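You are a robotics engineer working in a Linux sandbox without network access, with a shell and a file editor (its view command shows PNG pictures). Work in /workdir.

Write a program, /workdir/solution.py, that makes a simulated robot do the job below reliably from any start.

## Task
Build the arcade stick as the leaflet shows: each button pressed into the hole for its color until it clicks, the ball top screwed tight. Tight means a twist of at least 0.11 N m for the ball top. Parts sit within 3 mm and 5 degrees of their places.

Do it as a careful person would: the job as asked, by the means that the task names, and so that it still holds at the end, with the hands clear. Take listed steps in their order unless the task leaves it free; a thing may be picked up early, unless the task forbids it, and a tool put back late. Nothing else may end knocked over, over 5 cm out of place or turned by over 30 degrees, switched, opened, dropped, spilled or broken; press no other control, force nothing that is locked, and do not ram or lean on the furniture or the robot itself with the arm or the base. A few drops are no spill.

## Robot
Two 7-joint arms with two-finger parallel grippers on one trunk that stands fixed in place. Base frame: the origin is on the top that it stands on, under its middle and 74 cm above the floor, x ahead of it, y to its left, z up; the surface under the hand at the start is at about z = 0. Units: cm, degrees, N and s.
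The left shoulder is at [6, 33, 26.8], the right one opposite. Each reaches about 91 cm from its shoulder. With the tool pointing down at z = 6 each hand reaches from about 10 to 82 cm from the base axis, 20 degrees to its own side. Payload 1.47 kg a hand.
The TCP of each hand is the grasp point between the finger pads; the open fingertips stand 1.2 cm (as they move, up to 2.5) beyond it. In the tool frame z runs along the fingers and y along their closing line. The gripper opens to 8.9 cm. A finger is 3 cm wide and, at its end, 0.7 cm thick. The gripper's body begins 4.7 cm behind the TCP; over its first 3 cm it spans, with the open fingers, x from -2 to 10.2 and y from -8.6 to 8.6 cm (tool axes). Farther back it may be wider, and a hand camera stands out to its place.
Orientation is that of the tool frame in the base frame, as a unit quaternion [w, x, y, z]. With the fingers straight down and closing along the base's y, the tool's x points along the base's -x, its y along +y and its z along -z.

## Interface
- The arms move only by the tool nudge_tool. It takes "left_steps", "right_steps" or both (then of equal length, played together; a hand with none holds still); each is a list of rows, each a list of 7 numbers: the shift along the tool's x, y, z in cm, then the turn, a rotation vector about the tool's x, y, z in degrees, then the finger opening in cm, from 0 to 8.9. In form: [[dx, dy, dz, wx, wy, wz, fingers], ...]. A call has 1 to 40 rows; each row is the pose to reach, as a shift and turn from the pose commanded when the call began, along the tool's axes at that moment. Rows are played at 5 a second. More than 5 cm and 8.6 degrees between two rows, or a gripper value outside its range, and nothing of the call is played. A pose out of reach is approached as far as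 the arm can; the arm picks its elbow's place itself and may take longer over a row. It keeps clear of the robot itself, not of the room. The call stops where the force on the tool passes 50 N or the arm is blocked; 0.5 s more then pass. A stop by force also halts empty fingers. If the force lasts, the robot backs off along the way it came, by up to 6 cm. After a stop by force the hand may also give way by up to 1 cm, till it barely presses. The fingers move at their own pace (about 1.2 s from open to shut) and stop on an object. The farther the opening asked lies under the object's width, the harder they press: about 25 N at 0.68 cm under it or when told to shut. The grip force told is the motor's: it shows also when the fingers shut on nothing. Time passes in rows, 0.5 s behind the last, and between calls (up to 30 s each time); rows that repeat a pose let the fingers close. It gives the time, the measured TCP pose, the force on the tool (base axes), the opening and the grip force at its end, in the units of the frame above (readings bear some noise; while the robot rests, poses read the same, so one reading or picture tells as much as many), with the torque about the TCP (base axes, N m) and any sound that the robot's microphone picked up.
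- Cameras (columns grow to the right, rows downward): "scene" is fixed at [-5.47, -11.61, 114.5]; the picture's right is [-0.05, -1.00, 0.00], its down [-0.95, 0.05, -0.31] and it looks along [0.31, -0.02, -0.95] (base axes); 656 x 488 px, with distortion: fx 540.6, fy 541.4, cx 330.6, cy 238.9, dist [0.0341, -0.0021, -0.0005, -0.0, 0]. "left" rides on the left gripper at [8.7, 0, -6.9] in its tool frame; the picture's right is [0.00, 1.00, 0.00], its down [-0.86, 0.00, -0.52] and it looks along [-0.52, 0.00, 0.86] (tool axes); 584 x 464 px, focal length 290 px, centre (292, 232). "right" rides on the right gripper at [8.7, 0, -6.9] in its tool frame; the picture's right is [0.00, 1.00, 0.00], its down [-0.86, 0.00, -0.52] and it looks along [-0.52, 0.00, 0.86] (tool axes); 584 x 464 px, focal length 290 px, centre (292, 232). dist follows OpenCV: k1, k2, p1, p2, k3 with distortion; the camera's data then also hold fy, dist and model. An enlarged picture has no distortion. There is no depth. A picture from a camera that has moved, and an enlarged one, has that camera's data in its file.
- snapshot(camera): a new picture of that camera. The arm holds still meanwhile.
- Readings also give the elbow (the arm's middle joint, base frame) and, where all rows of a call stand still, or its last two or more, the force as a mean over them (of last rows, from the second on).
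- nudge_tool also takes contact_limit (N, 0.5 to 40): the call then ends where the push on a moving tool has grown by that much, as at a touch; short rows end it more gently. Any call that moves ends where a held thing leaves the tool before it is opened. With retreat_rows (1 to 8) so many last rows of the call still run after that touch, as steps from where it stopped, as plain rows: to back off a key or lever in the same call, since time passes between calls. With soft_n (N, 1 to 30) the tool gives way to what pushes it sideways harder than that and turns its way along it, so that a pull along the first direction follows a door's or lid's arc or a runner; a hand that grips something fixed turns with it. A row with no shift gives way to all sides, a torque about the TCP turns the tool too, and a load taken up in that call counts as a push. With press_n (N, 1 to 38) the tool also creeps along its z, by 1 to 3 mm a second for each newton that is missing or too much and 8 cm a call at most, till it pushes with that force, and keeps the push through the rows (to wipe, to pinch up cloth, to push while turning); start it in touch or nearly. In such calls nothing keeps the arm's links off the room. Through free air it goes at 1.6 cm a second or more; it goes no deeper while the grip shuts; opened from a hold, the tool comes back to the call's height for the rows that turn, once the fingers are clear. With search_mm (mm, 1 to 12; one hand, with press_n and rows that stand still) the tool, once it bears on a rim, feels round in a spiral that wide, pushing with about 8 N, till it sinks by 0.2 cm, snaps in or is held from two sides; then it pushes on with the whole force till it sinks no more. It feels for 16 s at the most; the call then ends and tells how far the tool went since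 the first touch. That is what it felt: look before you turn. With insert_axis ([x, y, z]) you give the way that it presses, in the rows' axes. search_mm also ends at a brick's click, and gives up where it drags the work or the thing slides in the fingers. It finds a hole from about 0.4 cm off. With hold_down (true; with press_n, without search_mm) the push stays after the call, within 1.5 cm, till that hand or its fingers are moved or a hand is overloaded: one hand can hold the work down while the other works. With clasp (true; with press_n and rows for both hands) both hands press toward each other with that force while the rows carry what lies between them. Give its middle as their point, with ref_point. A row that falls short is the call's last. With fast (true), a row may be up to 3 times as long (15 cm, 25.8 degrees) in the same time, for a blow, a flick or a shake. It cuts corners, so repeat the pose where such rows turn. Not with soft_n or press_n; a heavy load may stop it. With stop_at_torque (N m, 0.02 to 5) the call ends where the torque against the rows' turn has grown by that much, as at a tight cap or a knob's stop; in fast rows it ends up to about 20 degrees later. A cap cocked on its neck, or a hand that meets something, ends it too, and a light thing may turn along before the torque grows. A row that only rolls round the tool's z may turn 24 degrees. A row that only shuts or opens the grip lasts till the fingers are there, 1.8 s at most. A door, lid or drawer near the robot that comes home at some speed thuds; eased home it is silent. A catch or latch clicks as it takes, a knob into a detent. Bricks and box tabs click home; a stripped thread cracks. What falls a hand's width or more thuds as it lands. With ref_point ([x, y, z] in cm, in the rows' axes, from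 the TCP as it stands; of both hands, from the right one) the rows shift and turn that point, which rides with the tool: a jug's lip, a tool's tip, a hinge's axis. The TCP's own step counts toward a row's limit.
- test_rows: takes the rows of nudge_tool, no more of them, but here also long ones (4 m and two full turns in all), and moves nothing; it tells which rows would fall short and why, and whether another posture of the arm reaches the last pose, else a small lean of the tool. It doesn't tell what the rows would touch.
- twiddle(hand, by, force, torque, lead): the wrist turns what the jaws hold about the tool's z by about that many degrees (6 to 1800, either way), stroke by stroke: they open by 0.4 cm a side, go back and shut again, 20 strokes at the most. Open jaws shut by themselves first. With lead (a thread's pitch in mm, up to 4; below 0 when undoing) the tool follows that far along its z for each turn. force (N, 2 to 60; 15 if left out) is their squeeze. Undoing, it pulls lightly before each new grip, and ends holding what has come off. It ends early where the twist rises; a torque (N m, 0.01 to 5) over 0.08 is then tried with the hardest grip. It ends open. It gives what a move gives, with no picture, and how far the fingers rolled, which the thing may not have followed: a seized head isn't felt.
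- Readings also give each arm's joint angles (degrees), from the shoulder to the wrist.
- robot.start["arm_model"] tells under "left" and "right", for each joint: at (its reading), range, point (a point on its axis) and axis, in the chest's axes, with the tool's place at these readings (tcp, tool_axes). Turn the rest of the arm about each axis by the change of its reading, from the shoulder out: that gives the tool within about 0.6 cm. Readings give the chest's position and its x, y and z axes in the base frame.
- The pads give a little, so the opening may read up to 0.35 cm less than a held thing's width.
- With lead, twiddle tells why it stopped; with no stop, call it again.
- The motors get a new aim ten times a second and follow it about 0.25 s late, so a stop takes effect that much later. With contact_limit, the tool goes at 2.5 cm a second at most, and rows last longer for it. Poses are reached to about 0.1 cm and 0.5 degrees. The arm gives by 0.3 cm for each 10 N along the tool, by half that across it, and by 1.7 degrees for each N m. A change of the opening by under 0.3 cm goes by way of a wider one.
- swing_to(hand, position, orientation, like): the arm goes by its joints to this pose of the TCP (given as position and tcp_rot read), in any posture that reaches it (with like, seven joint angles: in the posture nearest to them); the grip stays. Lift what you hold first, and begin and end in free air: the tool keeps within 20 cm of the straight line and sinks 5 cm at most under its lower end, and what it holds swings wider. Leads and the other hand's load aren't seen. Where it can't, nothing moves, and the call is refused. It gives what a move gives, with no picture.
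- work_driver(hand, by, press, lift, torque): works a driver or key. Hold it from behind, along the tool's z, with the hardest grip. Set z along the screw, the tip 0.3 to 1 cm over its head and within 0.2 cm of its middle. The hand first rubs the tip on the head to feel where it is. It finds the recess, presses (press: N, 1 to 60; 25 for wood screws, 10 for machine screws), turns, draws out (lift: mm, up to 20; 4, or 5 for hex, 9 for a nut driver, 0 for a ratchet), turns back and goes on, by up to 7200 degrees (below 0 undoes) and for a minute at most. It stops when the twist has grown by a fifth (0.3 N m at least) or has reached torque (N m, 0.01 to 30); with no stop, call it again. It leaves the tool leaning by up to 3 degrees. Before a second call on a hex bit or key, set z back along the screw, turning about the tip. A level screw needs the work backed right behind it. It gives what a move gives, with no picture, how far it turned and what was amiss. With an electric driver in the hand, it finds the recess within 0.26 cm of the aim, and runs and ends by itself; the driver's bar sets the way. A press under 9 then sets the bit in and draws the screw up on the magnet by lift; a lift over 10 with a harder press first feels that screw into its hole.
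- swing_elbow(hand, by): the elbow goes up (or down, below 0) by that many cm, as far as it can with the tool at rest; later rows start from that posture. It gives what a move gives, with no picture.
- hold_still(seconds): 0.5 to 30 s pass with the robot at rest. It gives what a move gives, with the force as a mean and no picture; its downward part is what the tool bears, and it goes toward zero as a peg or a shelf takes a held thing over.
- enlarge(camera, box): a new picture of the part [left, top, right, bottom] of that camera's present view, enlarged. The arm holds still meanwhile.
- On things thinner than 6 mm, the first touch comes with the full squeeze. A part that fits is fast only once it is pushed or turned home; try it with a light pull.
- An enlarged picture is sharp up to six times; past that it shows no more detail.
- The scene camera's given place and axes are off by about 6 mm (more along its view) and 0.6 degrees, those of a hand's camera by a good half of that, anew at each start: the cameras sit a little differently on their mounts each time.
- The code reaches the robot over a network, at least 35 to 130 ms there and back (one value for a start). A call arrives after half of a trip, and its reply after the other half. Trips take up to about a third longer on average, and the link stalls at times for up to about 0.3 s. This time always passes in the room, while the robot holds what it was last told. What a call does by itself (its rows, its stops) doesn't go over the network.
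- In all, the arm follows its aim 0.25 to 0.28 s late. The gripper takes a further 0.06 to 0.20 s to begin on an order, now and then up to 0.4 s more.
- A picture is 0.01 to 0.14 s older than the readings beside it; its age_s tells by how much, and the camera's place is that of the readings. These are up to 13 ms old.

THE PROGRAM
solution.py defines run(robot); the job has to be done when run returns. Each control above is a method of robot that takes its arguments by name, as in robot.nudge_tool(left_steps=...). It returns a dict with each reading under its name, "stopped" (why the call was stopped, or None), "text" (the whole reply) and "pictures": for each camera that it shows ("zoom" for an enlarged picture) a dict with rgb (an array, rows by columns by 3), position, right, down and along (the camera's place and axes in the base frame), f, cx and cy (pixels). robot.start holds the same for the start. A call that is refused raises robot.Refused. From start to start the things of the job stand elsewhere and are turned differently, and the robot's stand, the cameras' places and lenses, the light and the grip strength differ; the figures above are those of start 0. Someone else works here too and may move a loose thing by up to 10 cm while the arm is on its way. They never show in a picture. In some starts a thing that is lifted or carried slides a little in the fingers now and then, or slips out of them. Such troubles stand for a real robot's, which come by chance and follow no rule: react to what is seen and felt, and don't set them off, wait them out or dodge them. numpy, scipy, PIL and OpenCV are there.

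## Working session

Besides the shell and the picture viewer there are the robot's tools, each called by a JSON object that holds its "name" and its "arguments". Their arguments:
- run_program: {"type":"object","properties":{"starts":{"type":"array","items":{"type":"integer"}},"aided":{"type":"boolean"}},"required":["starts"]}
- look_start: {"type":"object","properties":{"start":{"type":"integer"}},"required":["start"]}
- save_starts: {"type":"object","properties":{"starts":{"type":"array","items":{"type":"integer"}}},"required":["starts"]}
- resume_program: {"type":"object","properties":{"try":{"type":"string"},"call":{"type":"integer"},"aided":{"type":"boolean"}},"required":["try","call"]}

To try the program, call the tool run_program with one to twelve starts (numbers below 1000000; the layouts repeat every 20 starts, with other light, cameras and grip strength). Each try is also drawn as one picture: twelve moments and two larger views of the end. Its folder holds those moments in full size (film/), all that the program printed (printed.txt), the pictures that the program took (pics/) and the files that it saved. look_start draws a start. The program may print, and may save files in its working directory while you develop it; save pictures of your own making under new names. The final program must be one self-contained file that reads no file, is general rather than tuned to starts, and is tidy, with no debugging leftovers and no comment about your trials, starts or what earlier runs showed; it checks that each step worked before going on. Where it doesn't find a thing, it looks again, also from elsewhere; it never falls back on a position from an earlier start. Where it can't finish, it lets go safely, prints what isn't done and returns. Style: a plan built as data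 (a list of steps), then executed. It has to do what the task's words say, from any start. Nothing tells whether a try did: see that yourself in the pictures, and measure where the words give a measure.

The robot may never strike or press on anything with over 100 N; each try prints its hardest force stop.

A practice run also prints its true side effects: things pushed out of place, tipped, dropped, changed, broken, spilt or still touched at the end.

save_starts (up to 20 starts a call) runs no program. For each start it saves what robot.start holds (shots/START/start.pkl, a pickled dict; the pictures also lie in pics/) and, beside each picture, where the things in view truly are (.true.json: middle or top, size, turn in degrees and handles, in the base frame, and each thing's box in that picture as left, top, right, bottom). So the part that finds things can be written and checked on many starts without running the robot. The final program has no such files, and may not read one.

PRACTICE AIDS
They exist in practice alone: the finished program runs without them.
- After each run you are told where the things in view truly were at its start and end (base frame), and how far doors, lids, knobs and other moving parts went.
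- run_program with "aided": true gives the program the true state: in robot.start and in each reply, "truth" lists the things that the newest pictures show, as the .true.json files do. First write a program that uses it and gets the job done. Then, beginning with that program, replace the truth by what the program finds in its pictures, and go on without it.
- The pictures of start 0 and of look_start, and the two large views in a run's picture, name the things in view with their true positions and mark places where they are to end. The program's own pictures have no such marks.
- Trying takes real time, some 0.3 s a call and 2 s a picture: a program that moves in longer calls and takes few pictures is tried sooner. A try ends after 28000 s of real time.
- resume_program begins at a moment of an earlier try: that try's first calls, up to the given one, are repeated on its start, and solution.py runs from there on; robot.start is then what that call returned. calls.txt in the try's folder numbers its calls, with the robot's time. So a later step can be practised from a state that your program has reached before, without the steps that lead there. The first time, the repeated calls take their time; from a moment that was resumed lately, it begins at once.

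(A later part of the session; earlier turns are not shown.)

```bash
cd /workdir && ls && wc -l src/*.py dev/hooks.py && cat src/j_job.py
```

```text
dev
log.txt
pics
runs
shots
solution.py
src
start0
survey.py
survey.txt
   88 src/a_head.py
  128 src/b_kin.py
  172 src/c_robot.py
   49 src/d_colour.py
  176 src/e_edges.py
   87 src/f_kit.py
  160 src/g_parts.py
  159 src/h_room.py
  245 src/i_plan.py
  467 src/j_job.py
   35 dev/hooks.py
 1766 total


# ---------------------------------------------------------------- the job

# Camera place, yaw and lean for the left hand; the right hand takes their mirror images.
SURVEYS = [[((27, 14, 52), 180, 8), ((30, 46, 52), 90, 15), ((36, 27, 52), 0, 12), ((22, 4, 52), -60, 10)],
           [((22, 30, 50), 170, 0), ((42, 50, 50), 40, 10), ((48, 14, 50), -20, 10), ((18, 2, 48), -130, 5)]]
SEEN = 0.66             # the share of an outline that must lie on edges
SQUEEZE = 0.8           # how far under a part's width the fingers are told to go
BALL_TORQUE, THREAD_PITCH = 0.16, 1.0
ATTEMPTS = 10


@dataclass(eq=False)
class Step:
    """One part to be fitted: where its foot enters, how deep it is led, and where its middle ends, on the case."""
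    text: str
    kind: Kind
    colour: str
    entry: np.ndarray
    depths: tuple
    seat: np.ndarray
    finish: Callable
    hole: int = None


class Job(Planner):
    """Sees the parts and fits them."""

    # ---- getting to know the table

    def survey(self, poses):
        views = []
        for hand in self.hands:
            self.park(hand.other)
            for place, yaw, lean in poses if hand.load is None else ():
                if self.travel(hand, self.posture(hand, place - tool_axes(yaw, lean) @ CAMERA_AT, yaw, lean)):
                    views.append(hand.look())
        return views

    def case_views(self, hands):
        """Close views of the case from three sides."""
        middle = self.room.case.out(UP * (PANEL + 3))
        return [self.take(self.sights(middle, hands, slant=20, side=side, distances=(15, 20))).hand.look()
                for side in (-120, 0, 120)]

    def get_ready(self):
        """Finds the kit, checks the cameras against the case, and gives the leaflet's colour for each hole."""
        for hand in self.hands:
            hand.slide(np.r_[hand.position[:2], 42], step=4)
        for poses in SURVEYS * 2:
            views = self.survey(poses)
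            for hand in self.hands:
                balance(hand.camera, [view.renewed() for view in views if view.camera is hand.camera])
            case, agreeing = calibrate(views, find_case([view.renewed() for view in views])[0])
            views = [view.renewed() for view in views]
            leaflet, score = find_leaflet(views)
            readings = [tuple(reading) for view in views for reading in [read_leaflet(view, leaflet)] if reading]
            if len(agreeing) > 2 and score > 0.5 and readings:
                break
        else:
            raise Trouble("the case or the leaflet is not to be seen")
        self.room.case, self.room.leaflet = case, leaflet
        self.room.furnish(views)
        self.room.notice(views)
        for hand in self.hands[::-1]:
            views += self.case_views({hand: 0})
        self.room.case, agreeing = calibrate(views, case)
        note("ready", self.room.case.origin, len(agreeing), *[hand.camera.mount for hand in self.hands])
        return statistics.mode(readings)

    def look_round(self):
        """Looks the whole table over again, from other places than the last time."""
        self.rounds += 1
        views, known = self.survey(SURVEYS[self.rounds % len(SURVEYS)]), list(self.room.parts)
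        case, share = find_case(views, self.filled())
        leaflet, score = find_leaflet(views)
        if share > 0.55:
            self.room.case = case
        if score > 0.5:
            self.room.leaflet = leaflet
        self.room.furnish(views)
        self.room.notice(views)
        self.room.notice(self.case_views({hand: 0 for hand in self.hands if hand.load is None}))
        for part in self.room.parts:
            part.stray |= part not in known
        note("  round", case.origin, round(share, 2), round(score, 2), [(p.colour, p.frame.origin, p.trust) for p in self.room.parts if p not in known])

    def filled(self):
        return [step.hole for step in self.room.fitted]

    def case_in(self, view):
        """The case as this view shows it."""
        buttons = [part for step, part in self.room.fitted.items() if step.hole is not None]
        bare = rigid(case_outline(self.filled()))

        def outline(view, frame):
            points, tangents = joined([bare(view, frame)] + [b.kind.outline(view, frame.carry(b.frame)) for b in buttons])
            above = frame.into(points)[:, 2] > PANEL - 0.1
            return points[above], tangents[above]

        case, share = fit_frame([view], outline, self.room.case, (0.5, 0.5, 0.05, 1e-3, 1e-3, 1), (8, 5, 3, 2.5, 2.5))
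        note("  case", case.origin - self.room.case.origin, round(share, 2))
        if share < 0.5:
            raise Moved("the case is not where it was")
        if np.linalg.norm((case.origin - self.room.case.origin)[:2]) > 0.3:
            self.room.case = Frame(case.origin * [1, 1, 0], case.axes)
        return case

    # ---- finding a part

    def examine(self, part, hands):
        """Takes a close look at a spot, from a new side after each doubt; tells whether a part is there."""
        hand = self.take(self.sights(part.frame.origin, hands, side=130 * part.doubts or None)).hand
        part.kind, part.trust = None, min(part.trust, 0.5)
        view = hand.look()
        self.room.notice([view])
        if part not in self.room.parts:
            note("  gone", part.colour, part.frame.origin)
            return False
        close = hand.look_closer(view, part.frame.origin, 3.2)
        kind, frame, share = recognise(close, KINDS[part.colour], part.frame.origin)
        colour = colour_of(shade_of(close, kind, frame), kind) if share > SEEN else None
        note("  examine", part.colour, part.frame.origin, kind and kind.name, colour, round(share, 2), frame=frame, view=close)
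        if colour is None or any(np.linalg.norm(frame.origin - done.frame.origin) < 1 for done in self.room.fitted_parts()):
            part.doubts += 1
            return False
        part.kind, part.frame, part.colour, part.trust = kind, settled(kind, frame), colour, 3.0
        self.room.parts = [other for other in self.room.parts
                           if other is part or np.linalg.norm(other.frame.origin - frame.origin) > kind.width / 2]
        return True

    def find_bore(self, ball, hands):
        """Looks round the ball top from low down. It stands upright if its bore shows from no side."""
        for slant, side in [(70, side) for side in (0, 90, 180, 270)] + [(10, None)]:
            hand = self.take(self.sights(ball.frame.origin, hands, slant=slant, side=side)).hand
            close = hand.look_closer(hand.look(), ball.frame.origin, 3.0)
            frame, share = fit_part(close, BALL, ball.frame.origin, [unit(close.position - ball.frame.origin)], 0.6)
            axis, contrast = bore_of(close, frame.origin)
            note("  bore", round(angle(close.position - frame.origin, UP)), round(bearing(close.position - frame.origin)), round(share, 2), axis, round(contrast, 2), frame=frame, view=close)
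            if share > SEEN and contrast > 0.2:
                ball.frame = Frame(ball.frame.origin, upright_to(axis))
                return

    def find(self, step, hands):
        """A loose part for this step, just seen from close by."""
        def unlikeliness(part):
            misfit = 0 if part.kind else abs(part.width - max(step.kind.width - 0.1, 1.7)) + 0.3
            return misfit + 3 - part.trust + 2 * part.doubts + (part.frame.origin[2] > PANEL) - 2 * part.stray

        for round_ in range(3):
            if round_:
                self.look_round()
            tried = []
            while len(tried) < 6:
                likely = [part for part in self.room.parts if part.colour == step.colour
                          and part.kind in (None, step.kind) and tried.count(part) < 2 and part.doubts < 6]
                part = min(likely, key=unlikeliness, default=None)
                if part is None:
                    break
                tried.append(part)
                try:
                    if self.examine(part, hands) and (part.kind, part.colour) == (step.kind, step.colour):
                        return part
                except Unreachable:
                    part.doubts += 1
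        raise Missing("it is not to be found")

    def look_again(self, hand, part):
        """How far the part is from where it was seen, as the hand above it sees it."""
        view, middle = hand.look(), part.frame.origin
        rim = circle(middle, unit(view.position - middle), 1.0, 8)[0]
        if view.shows(rim).mean() < 0.6 or self.room.hides(view.position, rim).mean() > 0.4:
            return np.zeros(3)
        close = hand.look_closer(view, middle, 3.0)
        frame, share = fit_part(close, part.kind, middle, [part.frame.axes[:, 2]], 0.6, (1, 1, 1, 5, 5, 5))
        note("  again", frame.origin - middle, round(share, 2), frame=frame, view=close)
        if share < SEEN - 0.1 or np.linalg.norm(frame.origin - middle) > 0.7:
            self.room.notice([view])
            raise Trouble("it has moved")
        return frame.origin - middle

    # ---- picking up and putting down

    def pick(self, part, hands):
        try:
            option = self.take(self.choices(grasp_options(part), hands, but=part), patience=25)
        except Unreachable:
            part.doubts += 1
            raise
        hand, kind = option.hand, part.kind
        self.shunned.append(option)
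        shift = self.look_again(hand, part)
        goal = option.position + shift
        hand.settle(goal + option.back, option.axes)
        hand.slide(goal, step=0.45, contact_limit=5)
        note("  pick", hand.side, round(option.cost, 1), "lean", round(lean_to_stand(option.axes, UP)), hand.pose[0] - goal, hand.q)
        if np.linalg.norm(hand.position - goal) > 0.3:
            hand.slide(goal + option.back)
            raise Trouble("the fingers met something on their way to it")
        if hand.position[2] - fingertip(kind.width) > part.frame.origin[2] + kind.grip - 0.15 and angle(hand.axes[:, 2], -UP) < 2:
            hand.slide(goal - 0.6 * UP, step=0.1, contact_limit=2)
            hand.slide(hand.position + UP * (fingertip(kind.width) - fingertip(hand.gap)))
        hand.fingers(kind.width - SQUEEZE)
        held = Frame(*hand.pose).hold(Frame(part.frame.origin + shift, part.frame.axes))
        held.origin[1] = 0
        if kind.reversible and held.axes[2, 2] > 0:
            held = Frame(held.origin, held.axes * [1, -1, -1])
        if hand.grips(kind):
            hand.load = replace(part, frame=held)
            if not hand.slide(goal + option.back, step=0.6, contact_limit=8):
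                self.room.parts.remove(part)
                self.shunned.pop()
                return hand
        hand.load = None
        hand.fingers(option.gap)
        hand.slide(goal + option.back)
        raise Trouble("the fingers could not lift it")

    def load_in(self, hand, view):
        """Measures how the part sits in the fingers."""
        load, tool, expected = hand.load, Frame(*hand.pose), hand.held().frame
        close = hand.look_closer(view, expected.origin, 3.0).renewed(blind=np.zeros((0, 4)))
        axes = [turn(tool.axes[:, 1] * pitch) @ expected.axes[:, 2]
                for pitch in ([0] if load.kind.sphere else range(-60, 61, 4))]
        frame, share = fit_part(close, load.kind, expected.origin, axes, 1.2, (1, 0.3, 1, 2, 10, 2), tool.axes)
        note("  load", tool.hold(frame).origin - load.frame.origin, round(lean_to_stand(tool.axes, frame.axes[:, 2]), 1),
             round(share, 2), hand.gap, frame=frame, view=close)
        if share > SEEN - 0.15:
            load.frame = tool.hold(frame)

    def pose_for(self, hand, foot, tilt=0.0):
        """The tool's pose, near the present one, that holds the part's lowest point at the foot."""
        load = hand.load
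        axis = load.frame.axes[:, 2]
        if load.kind.reversible and (hand.axes @ axis)[2] < 0:
            axis = -axis
        axes = righted(hand.axes, axis, tilt)
        return foot + UP * load.kind.lowest(axes @ axis) - axes @ load.frame.origin, axes

    def let_go(self, hand, rise):
        part, hand.load = hand.held(), None
        hand.fingers(part.kind.width + 0.9)
        if rise:
            hand.slide(hand.position + rise * UP, step=1.0)
        return replace(part, doubts=0, stray=True)

    def put_down(self, hand):
        """Stands the held part on a free place near the case, as upright as the hand can."""
        kind = hand.load.kind
        topples = 12 if kind in (COVER, BALL) else 22
        tilts = [(tilt / 8 + 6 * (tilt > topples), tilt) for tilt in (0, 6, 12, 22, 45, 70, 95, 130)]
        options = place_options(hand.load, self.room.resting_places(self.room.case.origin), tilts, kind.width + 0.9, 3.0)
        option = self.take(self.choices(options, {hand: 0}))
        foot = option.position + option.axes @ hand.load.frame.origin
        foot[2], tilt = self.room.floor(foot), angle(option.axes @ hand.load.frame.axes[:, 2], UP)
        view = hand.look()
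        self.load_in(hand, view)
        self.room.notice([view])
        position, axes = self.pose_for(hand, foot, min(tilt, 180 - tilt) if kind.reversible else tilt)
        if np.linalg.norm(rotvec(axes @ option.axes.T)) > 8:
            raise Trouble("it has turned in the fingers")
        if any(np.linalg.norm(part.frame.origin - foot) < 4 for part in self.room.parts):
            raise Trouble("the place to put it down is taken")
        hand.settle(position + 1.2 * UP, axes)
        hand.slide(position - 0.3 * UP, step=0.12, contact_limit=2.5)
        note("  down", foot, round(tilt), "lean", round(lean_to_stand(axes, UP)), hand.pose[0] - position)
        self.room.parts.append(self.let_go(hand, 4.0))

    # ---- fitting

    def fitting_options(self, step, load):
        case, rise = self.room.case, 4.2 if step.hole is not None else 2.5
        options = []
        for rank, depth in enumerate(step.depths):
            feet = [(rank, case.out(step.entry) - depth * UP)]
            options += place_options(load, feet, [(0, 0)], load.kind.width + 0.9, rise + depth)
        for option in options:
            option.cost += np.linalg.norm(case.into(option.position + option.axes @ CAMERA_AT)[:2] - (0, -3)) / 8
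        return options

    def handicaps(self, step):
        """For each hand, the cost of having to hand the part over."""
        load = Part(step.colour, Frame(UP * (fingertip(step.kind.width) - step.kind.bites[0] + step.kind.grip),
                                       tool_axes(0)), step.kind.width, step.kind)
        options = self.fitting_options(step, load)
        best = {hand: next(self.choices(options, {hand: 0}), None) for hand in self.hands}
        return {hand: min(option.cost / 3, 6) if option else 8 for hand, option in best.items()}

    def lead_in(self, hand, step, option):
        """Lines the held part up with its place by sight and lowers it; gives the case as last seen."""
        depth = step.entry[2] + step.kind.foot - (option.position + option.axes @ hand.load.frame.origin)[2]
        for attempt in range(7):
            view = hand.look()
            case = self.case_in(view)
            self.load_in(hand, view)
            position, axes = self.pose_for(hand, case.out(step.entry))
            if np.linalg.norm(rotvec(axes @ option.axes.T)) > 10 or np.linalg.norm(position - option.position - depth * UP) > 0.6:
                raise Trouble("it has shifted in the fingers")
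            hover = position + (1.0 if step.hole is not None else 0.6) * UP
            lined_up = np.linalg.norm(hover - hand.pose[0]) < 0.3 and np.linalg.norm(rotvec(axes @ hand.axes.T)) < 3
            hand.settle(hover, axes)
            if lined_up:
                stopped = hand.slide(position - depth * UP, step=0.12, contact_limit=4)
                reached = position[2] - hand.pose[0][2]
                note("  lead", round(depth, 2), round(reached, 2), bool(stopped), hand.pose[0] - position, hand.q)
                if reached > (depth - 0.25 if attempt < 3 else min(depth - 0.25, 0.55)):
                    return case
                hand.slide(hover)
        self.shunned.append(option)
        raise Trouble("it does not go in")

    def rise_of(self, step, hand):
        """How far above its seat the part is seen to sit; None if it is not seen straight on its place."""
        seat = self.room.case.out(step.seat)
        for side in (None, 60, 240):
            hand = self.take(self.sights(seat + UP, {hand: 0, hand.other: 3}, radius=0.3, slant=45, side=side)).hand
            view = hand.look()
            seat = self.case_in(view).out(step.seat)
            close = hand.look_closer(view, seat + UP, 3.5)
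            frame, share = max((fit_frame([close], self.showing(step.kind), Frame(seat + rise * UP, np.eye(3)),
                                          (0.04, 0.04, 1, 1, 1, 1e-3), np.array([0.12, 0.08, 0.08]) * close.scale(seat))
                                for rise in np.arange(0, 4, 0.1)), key=lambda fit: fit[1])
            note("  seat", frame.origin - seat, round(share, 2), frame=frame, view=close)
            if share > SEEN - 0.1 and colour_of(shade_of(close, step.kind, frame), step.kind) == step.colour:
                return frame.origin[2] - seat[2]
        return None

    @staticmethod
    def showing(kind):
        """The outline of a part, without what is sunk in the case."""
        def outline(view, frame):
            points, tangents = kind.outline(view, frame)
            return points[points[:, 2] > PANEL - 0.05], tangents[points[:, 2] > PANEL - 0.05]
        return outline

    def press(self, hand, step, case):
        """Presses a button that stands in its hole till it clicks; tells whether it is home."""
        seated = case.out(step.seat) + UP * (step.kind.profile[-1][0] + fingertip(0))
        options = [Option(angle(heading(yaw), hand.axes[:, 0]) / 30, seated, tool_axes(yaw), 0.0, 2.4 * UP) for yaw in YAWS]
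        hand = self.take(self.choices(options, {hand: 0, hand.other: 3})).hand
        for push, limit in ((0.4, 20), (0.8, 35)):
            hand.slide(seated - push * UP, step=0.25, contact_limit=limit)
            proud = hand.pose[0][2] - seated[2]
            note("  press", round(proud, 2), hand.force[2], [each.clicked for each in self.hands])
            hand.slide(seated + 2.4 * UP)
            if proud > 0.7:
                return False
            if abs(proud) < 0.2 and any(each.clicked for each in self.hands):
                return True
        rise = self.rise_of(step, hand)
        return rise is not None and rise < 0.1

    def press_home(self, hand, step, case):
        self.room.parts.append(self.let_go(hand, 2.0))
        loose = self.room.parts.pop()
        try:
            if self.press(hand, step, case):
                return
        except Trouble:
            pass
        self.room.parts.append(loose)
        raise Trouble("it did not click home")

    def slip_on(self, hand, step, case):
        """Lets the part slide down the shaft."""
        self.room.parts.append(self.let_go(hand, 4.0))
        loose = self.room.parts[-1]
        rise = self.rise_of(step, hand)
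        if rise is None or rise > 0.2:
            raise Trouble("it did not slide down the shaft")
        self.room.parts.remove(loose)

    def screw_on(self, hand, step, case):
        """Centres the hand on the shaft and turns the ball top till it is tight."""
        ball = self.let_go(hand, 0)
        grip = np.r_[case.out(step.entry)[:2], ball.frame.origin[2] + fingertip(BALL.width) - BALL.bites[0]]
        hand.settle(grip, tool_axes(bearing(hand.axes[:, 0])))
        posture, stopped = hand.q, None
        for _ in range(5):
            reply = hand.call("twiddle", hand=hand.side, by=1080, force=15, torque=BALL_TORQUE, lead=THREAD_PITCH)
            stopped = reply["stopped"]
            note("  twiddle", stopped, hand.pose[0], reply.get("fingers rolled"), reply.get("heard"))
            if stopped:
                break
        hand.asked = hand.gap
        hand.slide(hand.position + 4.5 * UP)
        self.room.parts.append(ball)
        rise = self.rise_of(step, hand)
        if rise is None or rise > 0.2 or "torque asked" not in str(stopped):
            raise Trouble("it did not come down tight")
        self.room.parts.remove(ball)

    def fit(self, step):
        """One attempt at a step; tells whether it is done or the part was only put down for a better grip."""
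        hand = next((hand for hand in self.hands if hand.load), None)
        if hand is None:
            hands = self.handicaps(step)
            part = self.find(step, hands)
            if part.kind is BALL:
                self.find_bore(part, hands)
            hand = self.pick(part, hands)
        straight = angle(hand.load.frame.axes[:, 2], -UP) < STRAIGHT
        try:
            option = self.take(self.choices(self.fitting_options(step, hand.load) if straight else [], {hand: 0}))
        except Unreachable:
            self.put_down(hand)
            return False
        for each in self.hands:
            each.clicked = False
        step.finish(self, hand, step, self.lead_in(hand, step, option))
        self.room.fitted[step] = Part(step.colour, Frame(step.seat, np.eye(3)), step.kind.width, step.kind)
        return True

    def carry_out(self, step):
        self.shunned.clear()
        reason, changed = "it could not be brought into a grip that fits it", False
        for _ in range(ATTEMPTS):
            try:
                if changed:
                    self.look_round()
                changed = False
                if self.fit(step):
                    return
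            except Missing:
                raise
            except Trouble as trouble:
                note("  !", trouble)
                reason, changed = str(trouble), isinstance(trouble, (Moved, Slipped))
        raise Trouble(reason)

    def empty_hands(self):
        for hand, _ in itertools.product(self.hands, range(3)):
            if hand.load:
                with contextlib.suppress(Trouble):
                    self.put_down(hand)


def settled(kind, frame):
    """A frame that is nearly upright, made quite so."""
    axis = frame.axes[:, 2]
    upright = angle(axis, UP) < 7 or (kind.reversible and angle(axis, -UP) < 7)
    return Frame(frame.origin, np.eye(3)) if upright else frame


def make_plan(colours):
    """The leaflet's steps: the buttons row by row, then washer, cover and ball top."""
    tip = np.r_[SHAFT[:2], SHAFT_TOP]
    plan = [Step(f"{colour} {hole_kind(hole).name} in hole {hole + 1}", hole_kind(hole), colour, HOLES[hole],
                 (0.9, 0.7), HOLES[hole] - 0.6 * UP, Job.press_home, hole) for hole, colour in enumerate(colours)]
    return plan + [Step("dust washer on the shaft", WASHER, "white", tip, (2.8, 1.5), SHAFT + 0.1 * UP, Job.slip_on),
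                   Step("shaft cover on the shaft", COVER, "red", tip, (3.0, 2.0), SHAFT + 1.5 * UP, Job.slip_on),
                   Step("ball top screwed tight", BALL, "red", tip, (0.4,), SHAFT + 4.38 * UP, Job.screw_on)]


def run(robot):
    job = Job(robot)
    plan = make_plan(job.get_ready())
    for step in plan:
        note(step.text)
        try:
            job.carry_out(step)
        except Trouble as trouble:
            print(f"Not done: {step.text}: {trouble}")
            job.empty_hands()
    for hand in job.hands:
        job.park(hand)
```

```bash
cd /workdir && cat src/a_head.py src/c_robot.py src/i_plan.py dev/hooks.py
```

```text
"""Builds the arcade stick as its leaflet shows. Units: cm, degrees, N, s."""
import contextlib
import heapq
import itertools
import statistics
from dataclasses import dataclass, field, replace
from functools import cached_property, lru_cache
from typing import Callable

import cv2
import numpy as np
from scipy import ndimage
from scipy.spatial.transform import Rotation

UP = np.array([0.0, 0.0, 1.0])
SIDES = ("left", "right")


class Trouble(Exception):
    """A step did not work out; the text says how."""


class Moved(Trouble):
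    """The case has left its place."""


class Slipped(Trouble):
    """A part has left the fingers."""


class Unreachable(Trouble):
    """Neither hand can take a pose that would serve."""


class Missing(Trouble):
    """A part is nowhere to be seen."""


# ---------------------------------------------------------------- geometry

def unit(v):
    v = np.asarray(v, float)
    return v / np.maximum(np.linalg.norm(v, axis=-1, keepdims=True), 1e-9)


def turn(rotvec):
    return Rotation.from_rotvec(rotvec, degrees=True).as_matrix()


def rotvec(matrix):
    return Rotation.from_matrix(matrix).as_rotvec(degrees=True)


def angle(a, b):
    return float(np.degrees(np.arccos(np.clip(unit(a) @ unit(b), -1, 1))))


def bearing(v):
    return float(np.degrees(np.arctan2(v[1], v[0])))


def heading(yaw):
    return np.array([np.cos(np.radians(yaw)), np.sin(np.radians(yaw)), 0.0])


def tool_axes(yaw, lean=0.0):
    """Fingers down with the camera towards yaw; a positive lean lifts the camera's side."""
    return turn(UP * yaw) @ turn([0, -lean, 0]) @ np.diag([1.0, -1.0, -1.0])


def across(axis):
    """Two directions square to an axis and to each other."""
    first = unit(np.cross(axis, UP if abs(axis[2]) < 0.9 else [0, 1, 0]))
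    return first, np.cross(axis, first)


def circle(centre, axis, radius, count):
    """Points of a circle, and its tangents there."""
    (first, second), phase = across(axis), np.arange(count)[:, None] * 2 * np.pi / count
    outward = np.cos(phase) * first + np.sin(phase) * second
    return centre + radius * outward, np.cross(axis, outward)


def chain(a, b, radius, spacing=1.0):
    """Balls (x, y, z, radius) along a line."""
    count = int(np.ceil(np.linalg.norm(np.subtract(b, a)) / (spacing * radius))) + 1
    return np.c_[np.linspace(a, b, count), np.full(count, radius)]



# ---------------------------------------------------------------- pictures and hands

@dataclass
class Camera:
    """How a hand's camera differs from its data: a shift and turn on its mount, and a colour cast."""
    mount: np.ndarray = field(default_factory=lambda: np.zeros(6))
    cast: np.ndarray = field(default_factory=lambda: np.zeros(3))


class View:
    """A picture with its camera's place; `blind` is the robot as balls."""

    def __init__(self, picture, camera, blind):
        given = Rotation.from_matrix(np.column_stack([picture[k] for k in ("right", "down", "along")])).as_matrix()
        self.picture, self.camera, self.blind, mount = picture, camera, blind, camera.mount
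        self.position, self.axes = picture["position"] + given @ mount[:3], given @ turn(mount[3:])
        self.f, self.centre = picture["f"], np.array([picture["cx"], picture["cy"]]) - 0.5
        self.size = np.array(picture["rgb"].shape[1::-1])

    def renewed(self, blind=None):
        return View(self.picture, self.camera, self.blind if blind is None else blind)

    def project(self, points):
        local = (np.asarray(points) - self.position) @ self.axes
        return self.centre + self.f * local[..., :2] / np.maximum(local[..., 2:], 0.1)

    def ray(self, pixels):
        flat = (np.asarray(pixels, float) - self.centre) / self.f
        return unit(np.concatenate([flat, np.ones(flat.shape[:-1] + (1,))], -1) @ self.axes.T)

    def on_level(self, pixels, z):
        ray = self.ray(pixels)
        return self.position + ray * (z - self.position[2]) / np.minimum(ray[..., 2:], -0.05)

    def scale(self, point):
        """Pixels per cm at this point."""
        return self.f / max((point - self.position) @ self.axes[:, 2], 1.0)

    def inside(self, pixels, margin=0):
        return ((pixels >= margin) & (pixels <= self.size - 1 - margin)).all(-1)

    def shows(self, points, margin=0):
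        """Which points lie in the picture and not behind the robot."""
        pixels = self.project(points)
        return self.inside(pixels, margin) & (self.pick(self.open_view, pixels) > 0)

    def pick(self, image, pixels):
        cell = np.clip(np.rint(pixels), 0, self.size - 1).astype(int)
        return image[cell[..., 1], cell[..., 0]]

    @cached_property
    def open_view(self):
        mask = np.ones(self.size[::-1], np.uint8)
        for *centre, radius in self.blind * [1, 1, 1, 1.1] + [0, 0, 0, 0.2]:
            towards, far = unit(centre - self.position), np.linalg.norm(centre - self.position)
            if far > radius and towards @ self.axes[:, 2] > 0.2:
                rim = self.project(circle(centre, towards, radius * far / np.sqrt(far ** 2 - radius ** 2), 16)[0])
                cv2.fillConvexPoly(mask, np.clip(rim, -9999, 9999).astype(np.int32), 0)
        return mask

    @cached_property
    def light(self):
        return (self.picture["rgb"].astype(np.float32) / 255) ** 2.2

    @cached_property
    def logs(self):
        smooth = cv2.GaussianBlur(self.picture["rgb"].astype(np.float32), (0, 0), 0.8)
        return np.log(smooth + 10) - self.camera.cast.astype(np.float32)

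    @cached_property
    def colours(self):
        return colour_map(self.logs)

    def share(self, colour):
        return (self.colours == COLOURS.index(colour)).astype(np.float32)


class Hand:
    """One arm with its gripper and camera."""

    def __init__(self, robot, side):
        self.robot, self.side, self.arm = robot, side, Arm(robot.start, side)
        self.other, self.load, self.camera, self.clicked = None, None, Camera(), False
        self.read(robot.start)
        self.position, self.axes = self.pose
        self.asked = min(self.gap, FULL_OPEN)

    def read(self, reply):
        w, *xyz = reply[f"{self.side}_tcp_rot"]
        self.pose = np.array(reply[f"{self.side}_position"]), Rotation.from_quat([*xyz, w]).as_matrix()
        self.q, self.gap = np.array(reply[f"{self.side}_joint angles"]), reply[f"{self.side}_finger_gap"]
        self.force = np.array(reply[f"{self.side}_contact_force"])

    def call(self, control, **arguments):
        reply = getattr(self.robot, control)(**arguments)
        self.read(reply)
        self.other.read(reply)
        self.clicked |= any(sound in str(reply.get("heard")) for sound in ("snap", "click"))
        if reply["stopped"] or control != "nudge_tool" or "press_n" in arguments:
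            self.position, self.axes = self.pose
        if self.load and not self.grips(self.load.kind):
            self.load = None
            raise Slipped("it slipped out of the fingers")
        return reply

    def grips(self, kind):
        return abs(self.gap - kind.width) < 0.45 and self.gap > self.asked + 0.25

    def shape(self, q=None):
        """The whole arm as balls."""
        q = (self.q if q is None else q)[None]
        return np.vstack([self.arm.body(q)[0], placed(hand_balls(round(self.gap, 1)), *self.arm.poses(q))[0]])

    def rows(self, position, axes, step):
        shift, twist = (position - self.position) @ self.axes, rotvec(self.axes.T @ axes)
        count = int(np.clip(np.ceil(max(np.linalg.norm(shift) / step, np.linalg.norm(twist) / 6)), 1, 38))
        return [[*(shift * k / count).tolist(), *(twist * k / count).tolist(), float(self.asked)]
                for k in range(1, count + 1)]

    def can_slide(self, position):
        rows = self.rows(position, self.axes, 1.5)
        return "fall short" not in self.robot.test_rows(**{f"{self.side}_steps": rows})["text"]

    def slide(self, position, step=1.5, axes=None, **options):
        """Moves the tool along a straight line; gives why it stopped early, or None."""
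        axes = self.axes if axes is None else axes
        rows = self.rows(position, axes, step)
        self.position, self.axes = np.array(position), axes
        return self.call("nudge_tool", **{f"{self.side}_steps": rows + rows[-1:]}, **options)["stopped"]

    def fingers(self, gap):
        self.asked = float(np.clip(gap, 0, FULL_OPEN))
        self.slide(self.position)

    def swing(self, q):
        """Goes to a posture by the joints; tells whether the robot found a way."""
        position, axes = (a[0] for a in self.arm.poses(q[None]))
        *xyz, w = Rotation.from_matrix(axes).as_quat().tolist()
        try:
            stopped = self.call("swing_to", hand=self.side, position=position.tolist(), orientation=[w, *xyz],
                                like=q.tolist())["stopped"]
        except self.robot.Refused:
            return False
        if stopped:
            raise Trouble(f"the {self.side} arm was stopped: {stopped}")
        self.position, self.axes = position, axes
        return True

    def settle(self, position, axes):
        """A small, exact move."""
        q, good = self.arm.solve(position[None], axes[None], self.q[None])
        if not (good[0] and self.swing(q[0])):
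            self.slide(position, axes=axes)

    def held(self):
        """The part in the fingers, in the base frame."""
        return replace(self.load, frame=Frame(*self.pose).carry(self.load.frame))

    def look(self):
        held = [np.r_[self.held().frame.origin, 2.0]] if self.load else []
        blind = np.vstack([self.shape(), self.other.shape(), TRUNK, *held])
        return View(self.robot.snapshot(camera=self.side)["pictures"][self.side], self.camera, blind)

    def look_closer(self, view, point, radius):
        """An enlarged picture of a ball of this radius around a point of the present view."""
        half = min(max(radius * view.scale(point) / view.size[1], 1 / 12), 0.5) * view.size
        middle = np.clip(view.project(point) + 0.5, half, view.size - half)
        box = np.rint(np.r_[middle - half, middle + half]).astype(int).tolist()
        nearer = np.linalg.norm(view.blind[:, :3] - view.position, axis=1) < np.linalg.norm(point - view.position)
        return View(self.robot.enlarge(camera=self.side, box=box)["pictures"]["zoom"], self.camera, view.blind[nearer])


# ---------------------------------------------------------------- choosing poses and ways

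LEAST_SELF_CLEARANCE = 2.2
STRAIGHT = 16           # how far a part may lean in the hand and still be fitted without a second grip
YAWS = range(0, 360, 15)


@dataclass
class Option:
    """A pose for a hand, entered in a straight line from `back` behind it."""
    cost: float
    position: np.ndarray
    axes: np.ndarray
    gap: float
    back: np.ndarray = field(default_factory=lambda: np.zeros(3))
    hand: Hand = None
    q: np.ndarray = None


def padded_hand(gap):
    """The gripper with a margin that grows from the fingertips backwards."""
    balls = hand_balls(round(gap, 1)).copy()
    balls[:, 3] += np.interp(fingertip(gap) - balls[:, 2], (1, 7), (0.08, 0.5))
    return balls


def lean_to_stand(axes, axis):
    """The lean of the tool at which a part with this axis would stand upright."""
    x, _, z = axis @ axes
    return np.degrees(np.arctan2(x, -z))


def look_options(point, slant=35, side=None, distances=(19, 26)):
    """Poses whose camera sees the point, best from this slant off the vertical and from this side."""
    options, aim = [], turn([0, 12, 0]) @ CAMERA_ALONG
    for yaw, lean, distance in itertools.product(YAWS, range(-55, 31, 13), distances):
        axes = tool_axes(yaw, lean)
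        cost = abs(angle(axes @ aim, -UP) - slant) / 15 + abs(distance - distances[0]) / 7
        cost += 0 if side is None else angle(heading(yaw), heading(side)) / 15
        options.append(Option(cost, point - axes @ (CAMERA_AT + distance * aim), axes, BIG.width + 1.5))
    return options


def grasp_options(part):
    """Ways to grip a part square to its axis; those that need no second grip come first."""
    kind, options = part.kind, []
    ends = (1, -1) if kind.reversible else (1,)
    for end, roll, pitch in itertools.product(ends, YAWS, range(-180, 180, 10)):
        axis = end * part.frame.axes[:, 2]
        y = turn(axis * roll) @ across(axis)[0]
        z = turn(y * pitch) @ -axis
        if z[2] > -0.45 or abs(y[2]) > 0.5:
            continue
        axes = np.column_stack([np.cross(y, z), y, z])
        lean = lean_to_stand(axes, axis)
        cost = (abs(lean) > STRAIGHT) * 3 + abs(lean) / 40 + max(0, lean - 60, -25 - lean) / 5 + angle(z, -UP) / 30 + 3 * abs(y[2])
        contact = part.frame.origin + kind.grip * axis
        for (rank, bite), aside, play in itertools.product(enumerate(kind.bites), (0, -0.6, 0.6, -1.1, 1.1), (1.5, 0.8)):
            position = contact + axes @ [aside, 0, bite - fingertip(kind.width)]
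            options.append(Option(cost + 0.7 * rank + 2 * abs(aside) + 1.5 - play, position, axes, kind.width + play,
                                  4.5 * unit(UP - y * y[2] - z)))
    return options


def righted(axes, axis, but=0.0):
    """Tool axes turned the shortest way to where a held part's axis is within `but` degrees of upright."""
    tilt = angle(axes @ axis, UP)
    about = unit(np.cross(axes @ axis, UP)) if tilt < 175 else -axes[:, 1]
    return turn(about * max(tilt - but, 0)) @ axes


def place_options(load, feet, tilts, gap, rise):
    """Ways to bring a held part's lowest point to one of the feet (cost, point), with one of the tilts (cost, degrees)."""
    options = []
    for end, (tilt_cost, tilt) in itertools.product((1, -1) if load.kind.reversible else (1,), tilts):
        axis = end * load.frame.axes[:, 2]
        level = righted(tool_axes(0), axis, tilt)
        for yaw, (foot_cost, foot) in itertools.product(YAWS if level[2, 2] < -0.05 else (), feet):
            axes = turn(UP * yaw) @ level
            position = foot + UP * load.kind.lowest(level @ axis) - axes @ load.frame.origin
            options.append(Option(tilt_cost + foot_cost + angle(level[:, 2], -UP) / 30, position, axes, gap, UP * rise))
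    return options


class Planner:
    """Finds postures and ways that keep both arms clear of the room and of each other."""

    def __init__(self, robot):
        self.hands = [Hand(robot, side) for side in SIDES]
        self.hands[0].other, self.hands[1].other = self.hands[::-1]
        self.room = Room([hand.arm.shoulder for hand in self.hands] + [np.zeros(3)])
        self.shunned, self.rounds = [], 0
        self.rest = {hand: self.posture(hand, [16, 64, 36], 75) for hand in self.hands}

    @staticmethod
    def posture(hand, position, yaw, lean=0.0):
        """The posture for a pose that is given for the left arm and mirrored for the right."""
        position = np.array([position]) * [1, -hand.arm.mirror, 1]
        axes = tool_axes(-hand.arm.mirror * yaw, lean)[None]
        return hand.arm.solve(position, axes, hand.arm.seeds(position, axes, 0))[0][0]

    def clearances(self, hand, q, tool, other, but=None):
        """For each posture, the room left to the things on the table and to the robot itself."""
        links = hand.arm.body(q)[:, hand.arm.link_of >= 2]
        balls = np.concatenate([placed(tool, *hand.arm.poses(q)), links + [0, 0, 0, 1.0]], 1)
        to_other = ball_gaps(balls[:, balls[0, :, 3] > 0.7], other[other[:, 3] > 1.0]) + 1.5
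        return self.room.clearance(balls, but), np.minimum(hand.arm.self_clearance(q, tool), to_other)

    def sort_out(self, hand, options, but):
        """Those options of one opening that the hand can take, each with its posture and full cost."""
        tool = padded_hand(options[0].gap)
        position, axes, back = (np.array([getattr(o, name) for o in options]) for name in ("position", "axes", "back"))
        room = np.min([self.room.clearance(placed(tool, position + share * back, axes), but) for share in (0, 0.4, 1)], 0)
        keep = np.tile(np.flatnonzero(room > 0), 3)
        if not len(keep):
            return []
        swivel, arm, other = np.repeat([0, -25, 25], len(keep) // 3), hand.arm, hand.other.shape(self.rest[hand.other])
        position, axes, back, room = position[keep], axes[keep], back[keep], room[keep]
        end, good = arm.solve(position, axes, arm.seeds(position, axes, swivel))
        start, good_too = arm.solve(position + back, axes, end)
        links, own = np.minimum(*(self.clearances(hand, q, tool + [0, 0, 0, -0.05], other, but) for q in (start, end)))
        balls = placed(tool, position, axes)
        cloth = ((self.room.bare_around(balls) == 0) & (balls[..., 2] - balls[..., 3] < 4)).mean(1)
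        cost = (2 * np.maximum(0.7 - room, 0) + 2 * np.maximum(4.2 - own, 0) + np.abs(swivel) / 25 + 10 * cloth
                + np.maximum(np.abs(end[:, 6]) - 120, 0) / 25 + np.maximum(55 - end[:, 3], 0) / 10
                + np.maximum(np.abs(end[:, 4]) - 90, 0) / 30 + np.abs(start - hand.q).max(1) / 120)
        good &= good_too & (links > 0) & (own > LEAST_SELF_CLEARANCE) & (np.abs(start - end).max(1) < 30)
        return [replace(options[keep[k]], cost=options[keep[k]].cost + cost[k], hand=hand, q=start[k])
                for k in np.flatnonzero(good)]

    def choices(self, options, hands, but=None):
        """The options that a hand can take, the cheapest first; `hands` maps each hand to its extra cost."""
        options, ready = sorted(options, key=lambda option: option.cost), []
        for first in range(0, len(options), 240):
            batch = options[first:first + 240]
            for hand, gap in itertools.product(hands, {option.gap for option in batch}):
                found = self.sort_out(hand, [option for option in batch if option.gap == gap], but)
                ready += [replace(option, cost=option.cost + hands[hand]) for option in found]
            ready.sort(key=lambda option: option.cost)
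            while ready and (first + 240 >= len(options) or ready[0].cost < batch[-1].cost + 2):
                yield ready.pop(0)

    def carried(self, hand):
        tool = padded_hand(hand.gap)
        if hand.load is None:
            return tool
        return np.vstack([tool, np.r_[hand.load.frame.origin, max(hand.load.kind.foot, 1.0)]])

    def is_free(self, hand, a, b):
        """Whether the joints can go straight from one posture to another."""
        q = np.linspace(a, b, int(np.abs(b - a).max() / 3) + 4)
        room, own = self.clearances(hand, q, self.carried(hand), hand.other.shape())
        position = hand.arm.poses(q)[0]
        gone = np.r_[0, np.linalg.norm(np.diff(position, axis=0), axis=1).cumsum()]
        wanted = np.minimum(np.minimum(room[0] + 0.15 * gone, room[-1] + 0.15 * (gone[-1] - gone)) - 0.3, 2.0)
        off_line = np.linalg.norm(position - np.linspace(position[0], position[-1], len(q)), axis=1).max()
        return (room >= wanted).all() and own.min() > min(own[0] - 0.3, own[-1] - 0.3, 3.5) \
            and off_line < 17 and position[:, 2].min() > position[[0, -1], 2].min() - 3

    def above(self, hand, q):
        """Postures with the tool drawn back and up from where it is in q."""
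        position, axes = (a[0] for a in hand.arm.poses(q[None]))
        outward = heading(bearing(position - hand.arm.shoulder))
        places = np.array([position + up * UP - back * axes[:, 2] + out * outward for up, back, out in
                           ((0, 6, 0), (12, 0, 0), (5, 5, 8), (24, 0, 0), (20, 0, 10), (14, 0, -8))])
        found, good = hand.arm.solve(places, np.tile(axes, (len(places), 1, 1)), np.tile(q, (len(places), 1)))
        return list(found[good & (np.abs(found - q).max(1) < 90)])

    def way(self, hand, goal, refused):
        """The postures by which the hand can get to a goal, or None; it leaves out the refused moves."""
        high = [self.posture(hand, place, yaw) for place, yaw in (([36, 36, 38], 0), ([32, 8, 38], -45), ([24, 56, 38], 50))]
        nodes = [hand.q, goal, *self.above(hand, hand.q), *self.above(hand, goal), *high]
        seconds = 1 + np.abs(np.array(nodes)[:, None] - nodes).max(-1) / 50
        queue, done = [(seconds[0, 1], 0.0, [0])], set()
        while queue:
            _, spent, path = heapq.heappop(queue)
            last, move = path[-1], np.array([nodes[k] for k in path[-2:]])
            if last in done or (last and (any(np.abs(move - other).max() < 2 for other in refused)
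                                          or not self.is_free(hand, *move))):
                continue
            if last == 1:
                return [nodes[k] for k in path[1:]]
            done.add(last)
            for k in set(range(len(nodes))) - done:
                onward = spent + seconds[last, k]
                heapq.heappush(queue, (onward + seconds[k, 1] * (k != 1), onward, path + [k]))
        return None

    def travel(self, hand, goal, tries=2):
        """Takes the arm to a posture; tells whether it got there."""
        refused = []
        while np.abs(hand.q - goal).max() > 1 and len(refused) < tries:
            way = self.way(hand, goal, refused)
            if way is None:
                return False
            failed = next((q for q in way if not hand.swing(q)), None)
            if failed is None:
                return True
            refused.append([hand.q, failed])
        return len(refused) < tries

    def back_off(self, hand):
        """Draws the tool a little way towards where it has most room."""
        places = hand.position + 4 * all_directions(40)
        q, good = hand.arm.solve(places, np.tile(hand.axes, (40, 1, 1)), np.tile(hand.q, (40, 1)))
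        room, own = self.clearances(hand, q, self.carried(hand), hand.other.shape())
        hand.slide(places[(np.minimum(room, 3) + np.minimum(own, 6) + places[:, 2] / 10 + 9 * good).argmax()], contact_limit=10)

    def park(self, hand):
        for _ in range(5):
            if self.travel(hand, self.rest[hand], tries=4):
                return
            self.back_off(hand)
        raise Trouble(f"the {hand.side} arm finds no way to its resting place")

    def shuns(self, option):
        return any(option.hand is other.hand and np.linalg.norm(option.position - other.position) < 0.9
                   and np.linalg.norm(rotvec(option.axes @ other.axes.T)) < 18 for other in self.shunned)

    def take(self, choices, patience=12):
        """Goes to the start of the first choice that the robot can carry out."""
        for option in itertools.islice(itertools.filterfalse(self.shuns, choices), patience):
            hand = option.hand
            self.park(hand.other)
            if hand.load is None and abs(hand.asked - option.gap) > 0.05:
                hand.fingers(option.gap)
            if self.travel(hand, option.q) and (not option.back.any() or hand.can_slide(option.position)):
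                return option
            self.shunned.append(option)
            if not self.way(hand, self.rest[hand], []):
                self.back_off(hand)
        raise Unreachable("no pose for it is in reach")

    def sights(self, point, hands, radius=1.5, **wishes):
        """Poses from which a camera has a free view of a ball round this point."""
        for option in self.choices(look_options(point, **wishes), hands):
            hand, eye = option.hand, option.position + option.axes @ CAMERA_AT
            rim = circle(point, unit(eye - point), radius, 8)[0]
            rays = np.linspace(rim, eye, 25)[:-1].reshape(-1, 3)
            robot = np.vstack([hand.arm.body(option.q[None])[0], hand.other.shape(self.rest[hand.other]), TRUNK])
            free = ball_gaps(np.c_[rays, np.zeros(len(rays))], robot) > 0.3
            if free and not self.room.hides(eye, rim).any():
                yield option


# ---- DEV HOOKS
import pickle, time, traceback
np.set_printoptions(precision=2, suppress=True, linewidth=250)
DEV = dict(truth=[], t=0, n=0, log=open('log.txt', 'w'), calls=0, t0=time.time())
def note(*a, frame=None, view=None):
    extra = ''
    if frame is not None:
        T = [t for t in DEV['truth'] if 'centre' in t and 'board' not in t['name']]
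        t = min(T, key=lambda t: np.linalg.norm(frame.origin - t['centre']), default=None)
        extra = f"tilt {angle(frame.axes[:, 2], UP):.0f}" + (f" ERR {frame.origin - t['centre']} {t['name']} T{t['tilt']}" if t else '')
    if view is not None:
        DEV['n'] += 1; extra += f" #{DEV['n']}"
        pickle.dump(dict(pic=view.picture, cam=view.camera.__dict__, blind=view.blind, truth=DEV['truth'], frame=frame and frame.__dict__, tag=a[0].strip(), a=[str(x) for x in a]), open(f"v{DEV['n']:03d}.pkl", 'wb'))
    print(f"{DEV['t']:.0f}/{DEV['calls']}", *a, extra, file=DEV['log'], flush=True)
class Spy:
    def __init__(s, r): s.r = r; s.start = r.start; s.Refused = r.Refused
    def __getattr__(s, name):
        def f(**k):
            DEV['calls'] += 1
            try: r = getattr(s.r, name)(**k)
            except s.r.Refused as e: note('    refused', name, str(e)[:90]); raise
            DEV['t'] = r.get('time', DEV['t'])
            if name == 'snapshot': DEV['truth'] = r.get('truth', [])
            if name == 'test_rows' and 'fall short' in r['text']: note('    test', r['text'][:150])
            st = r.get('stopped')
            if st and 'contact_limit' not in k or r.get('heard'): note('    call', name, st, r.get('heard'))
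            return r
        return f
_run = run
def run(robot):
    try: _run(Spy(robot))
    except Exception: note(traceback.format_exc()); print(traceback.format_exc()[-600:])
    note('END real', round(time.time() - DEV['t0']), 'cpu', round(time.process_time()))
```

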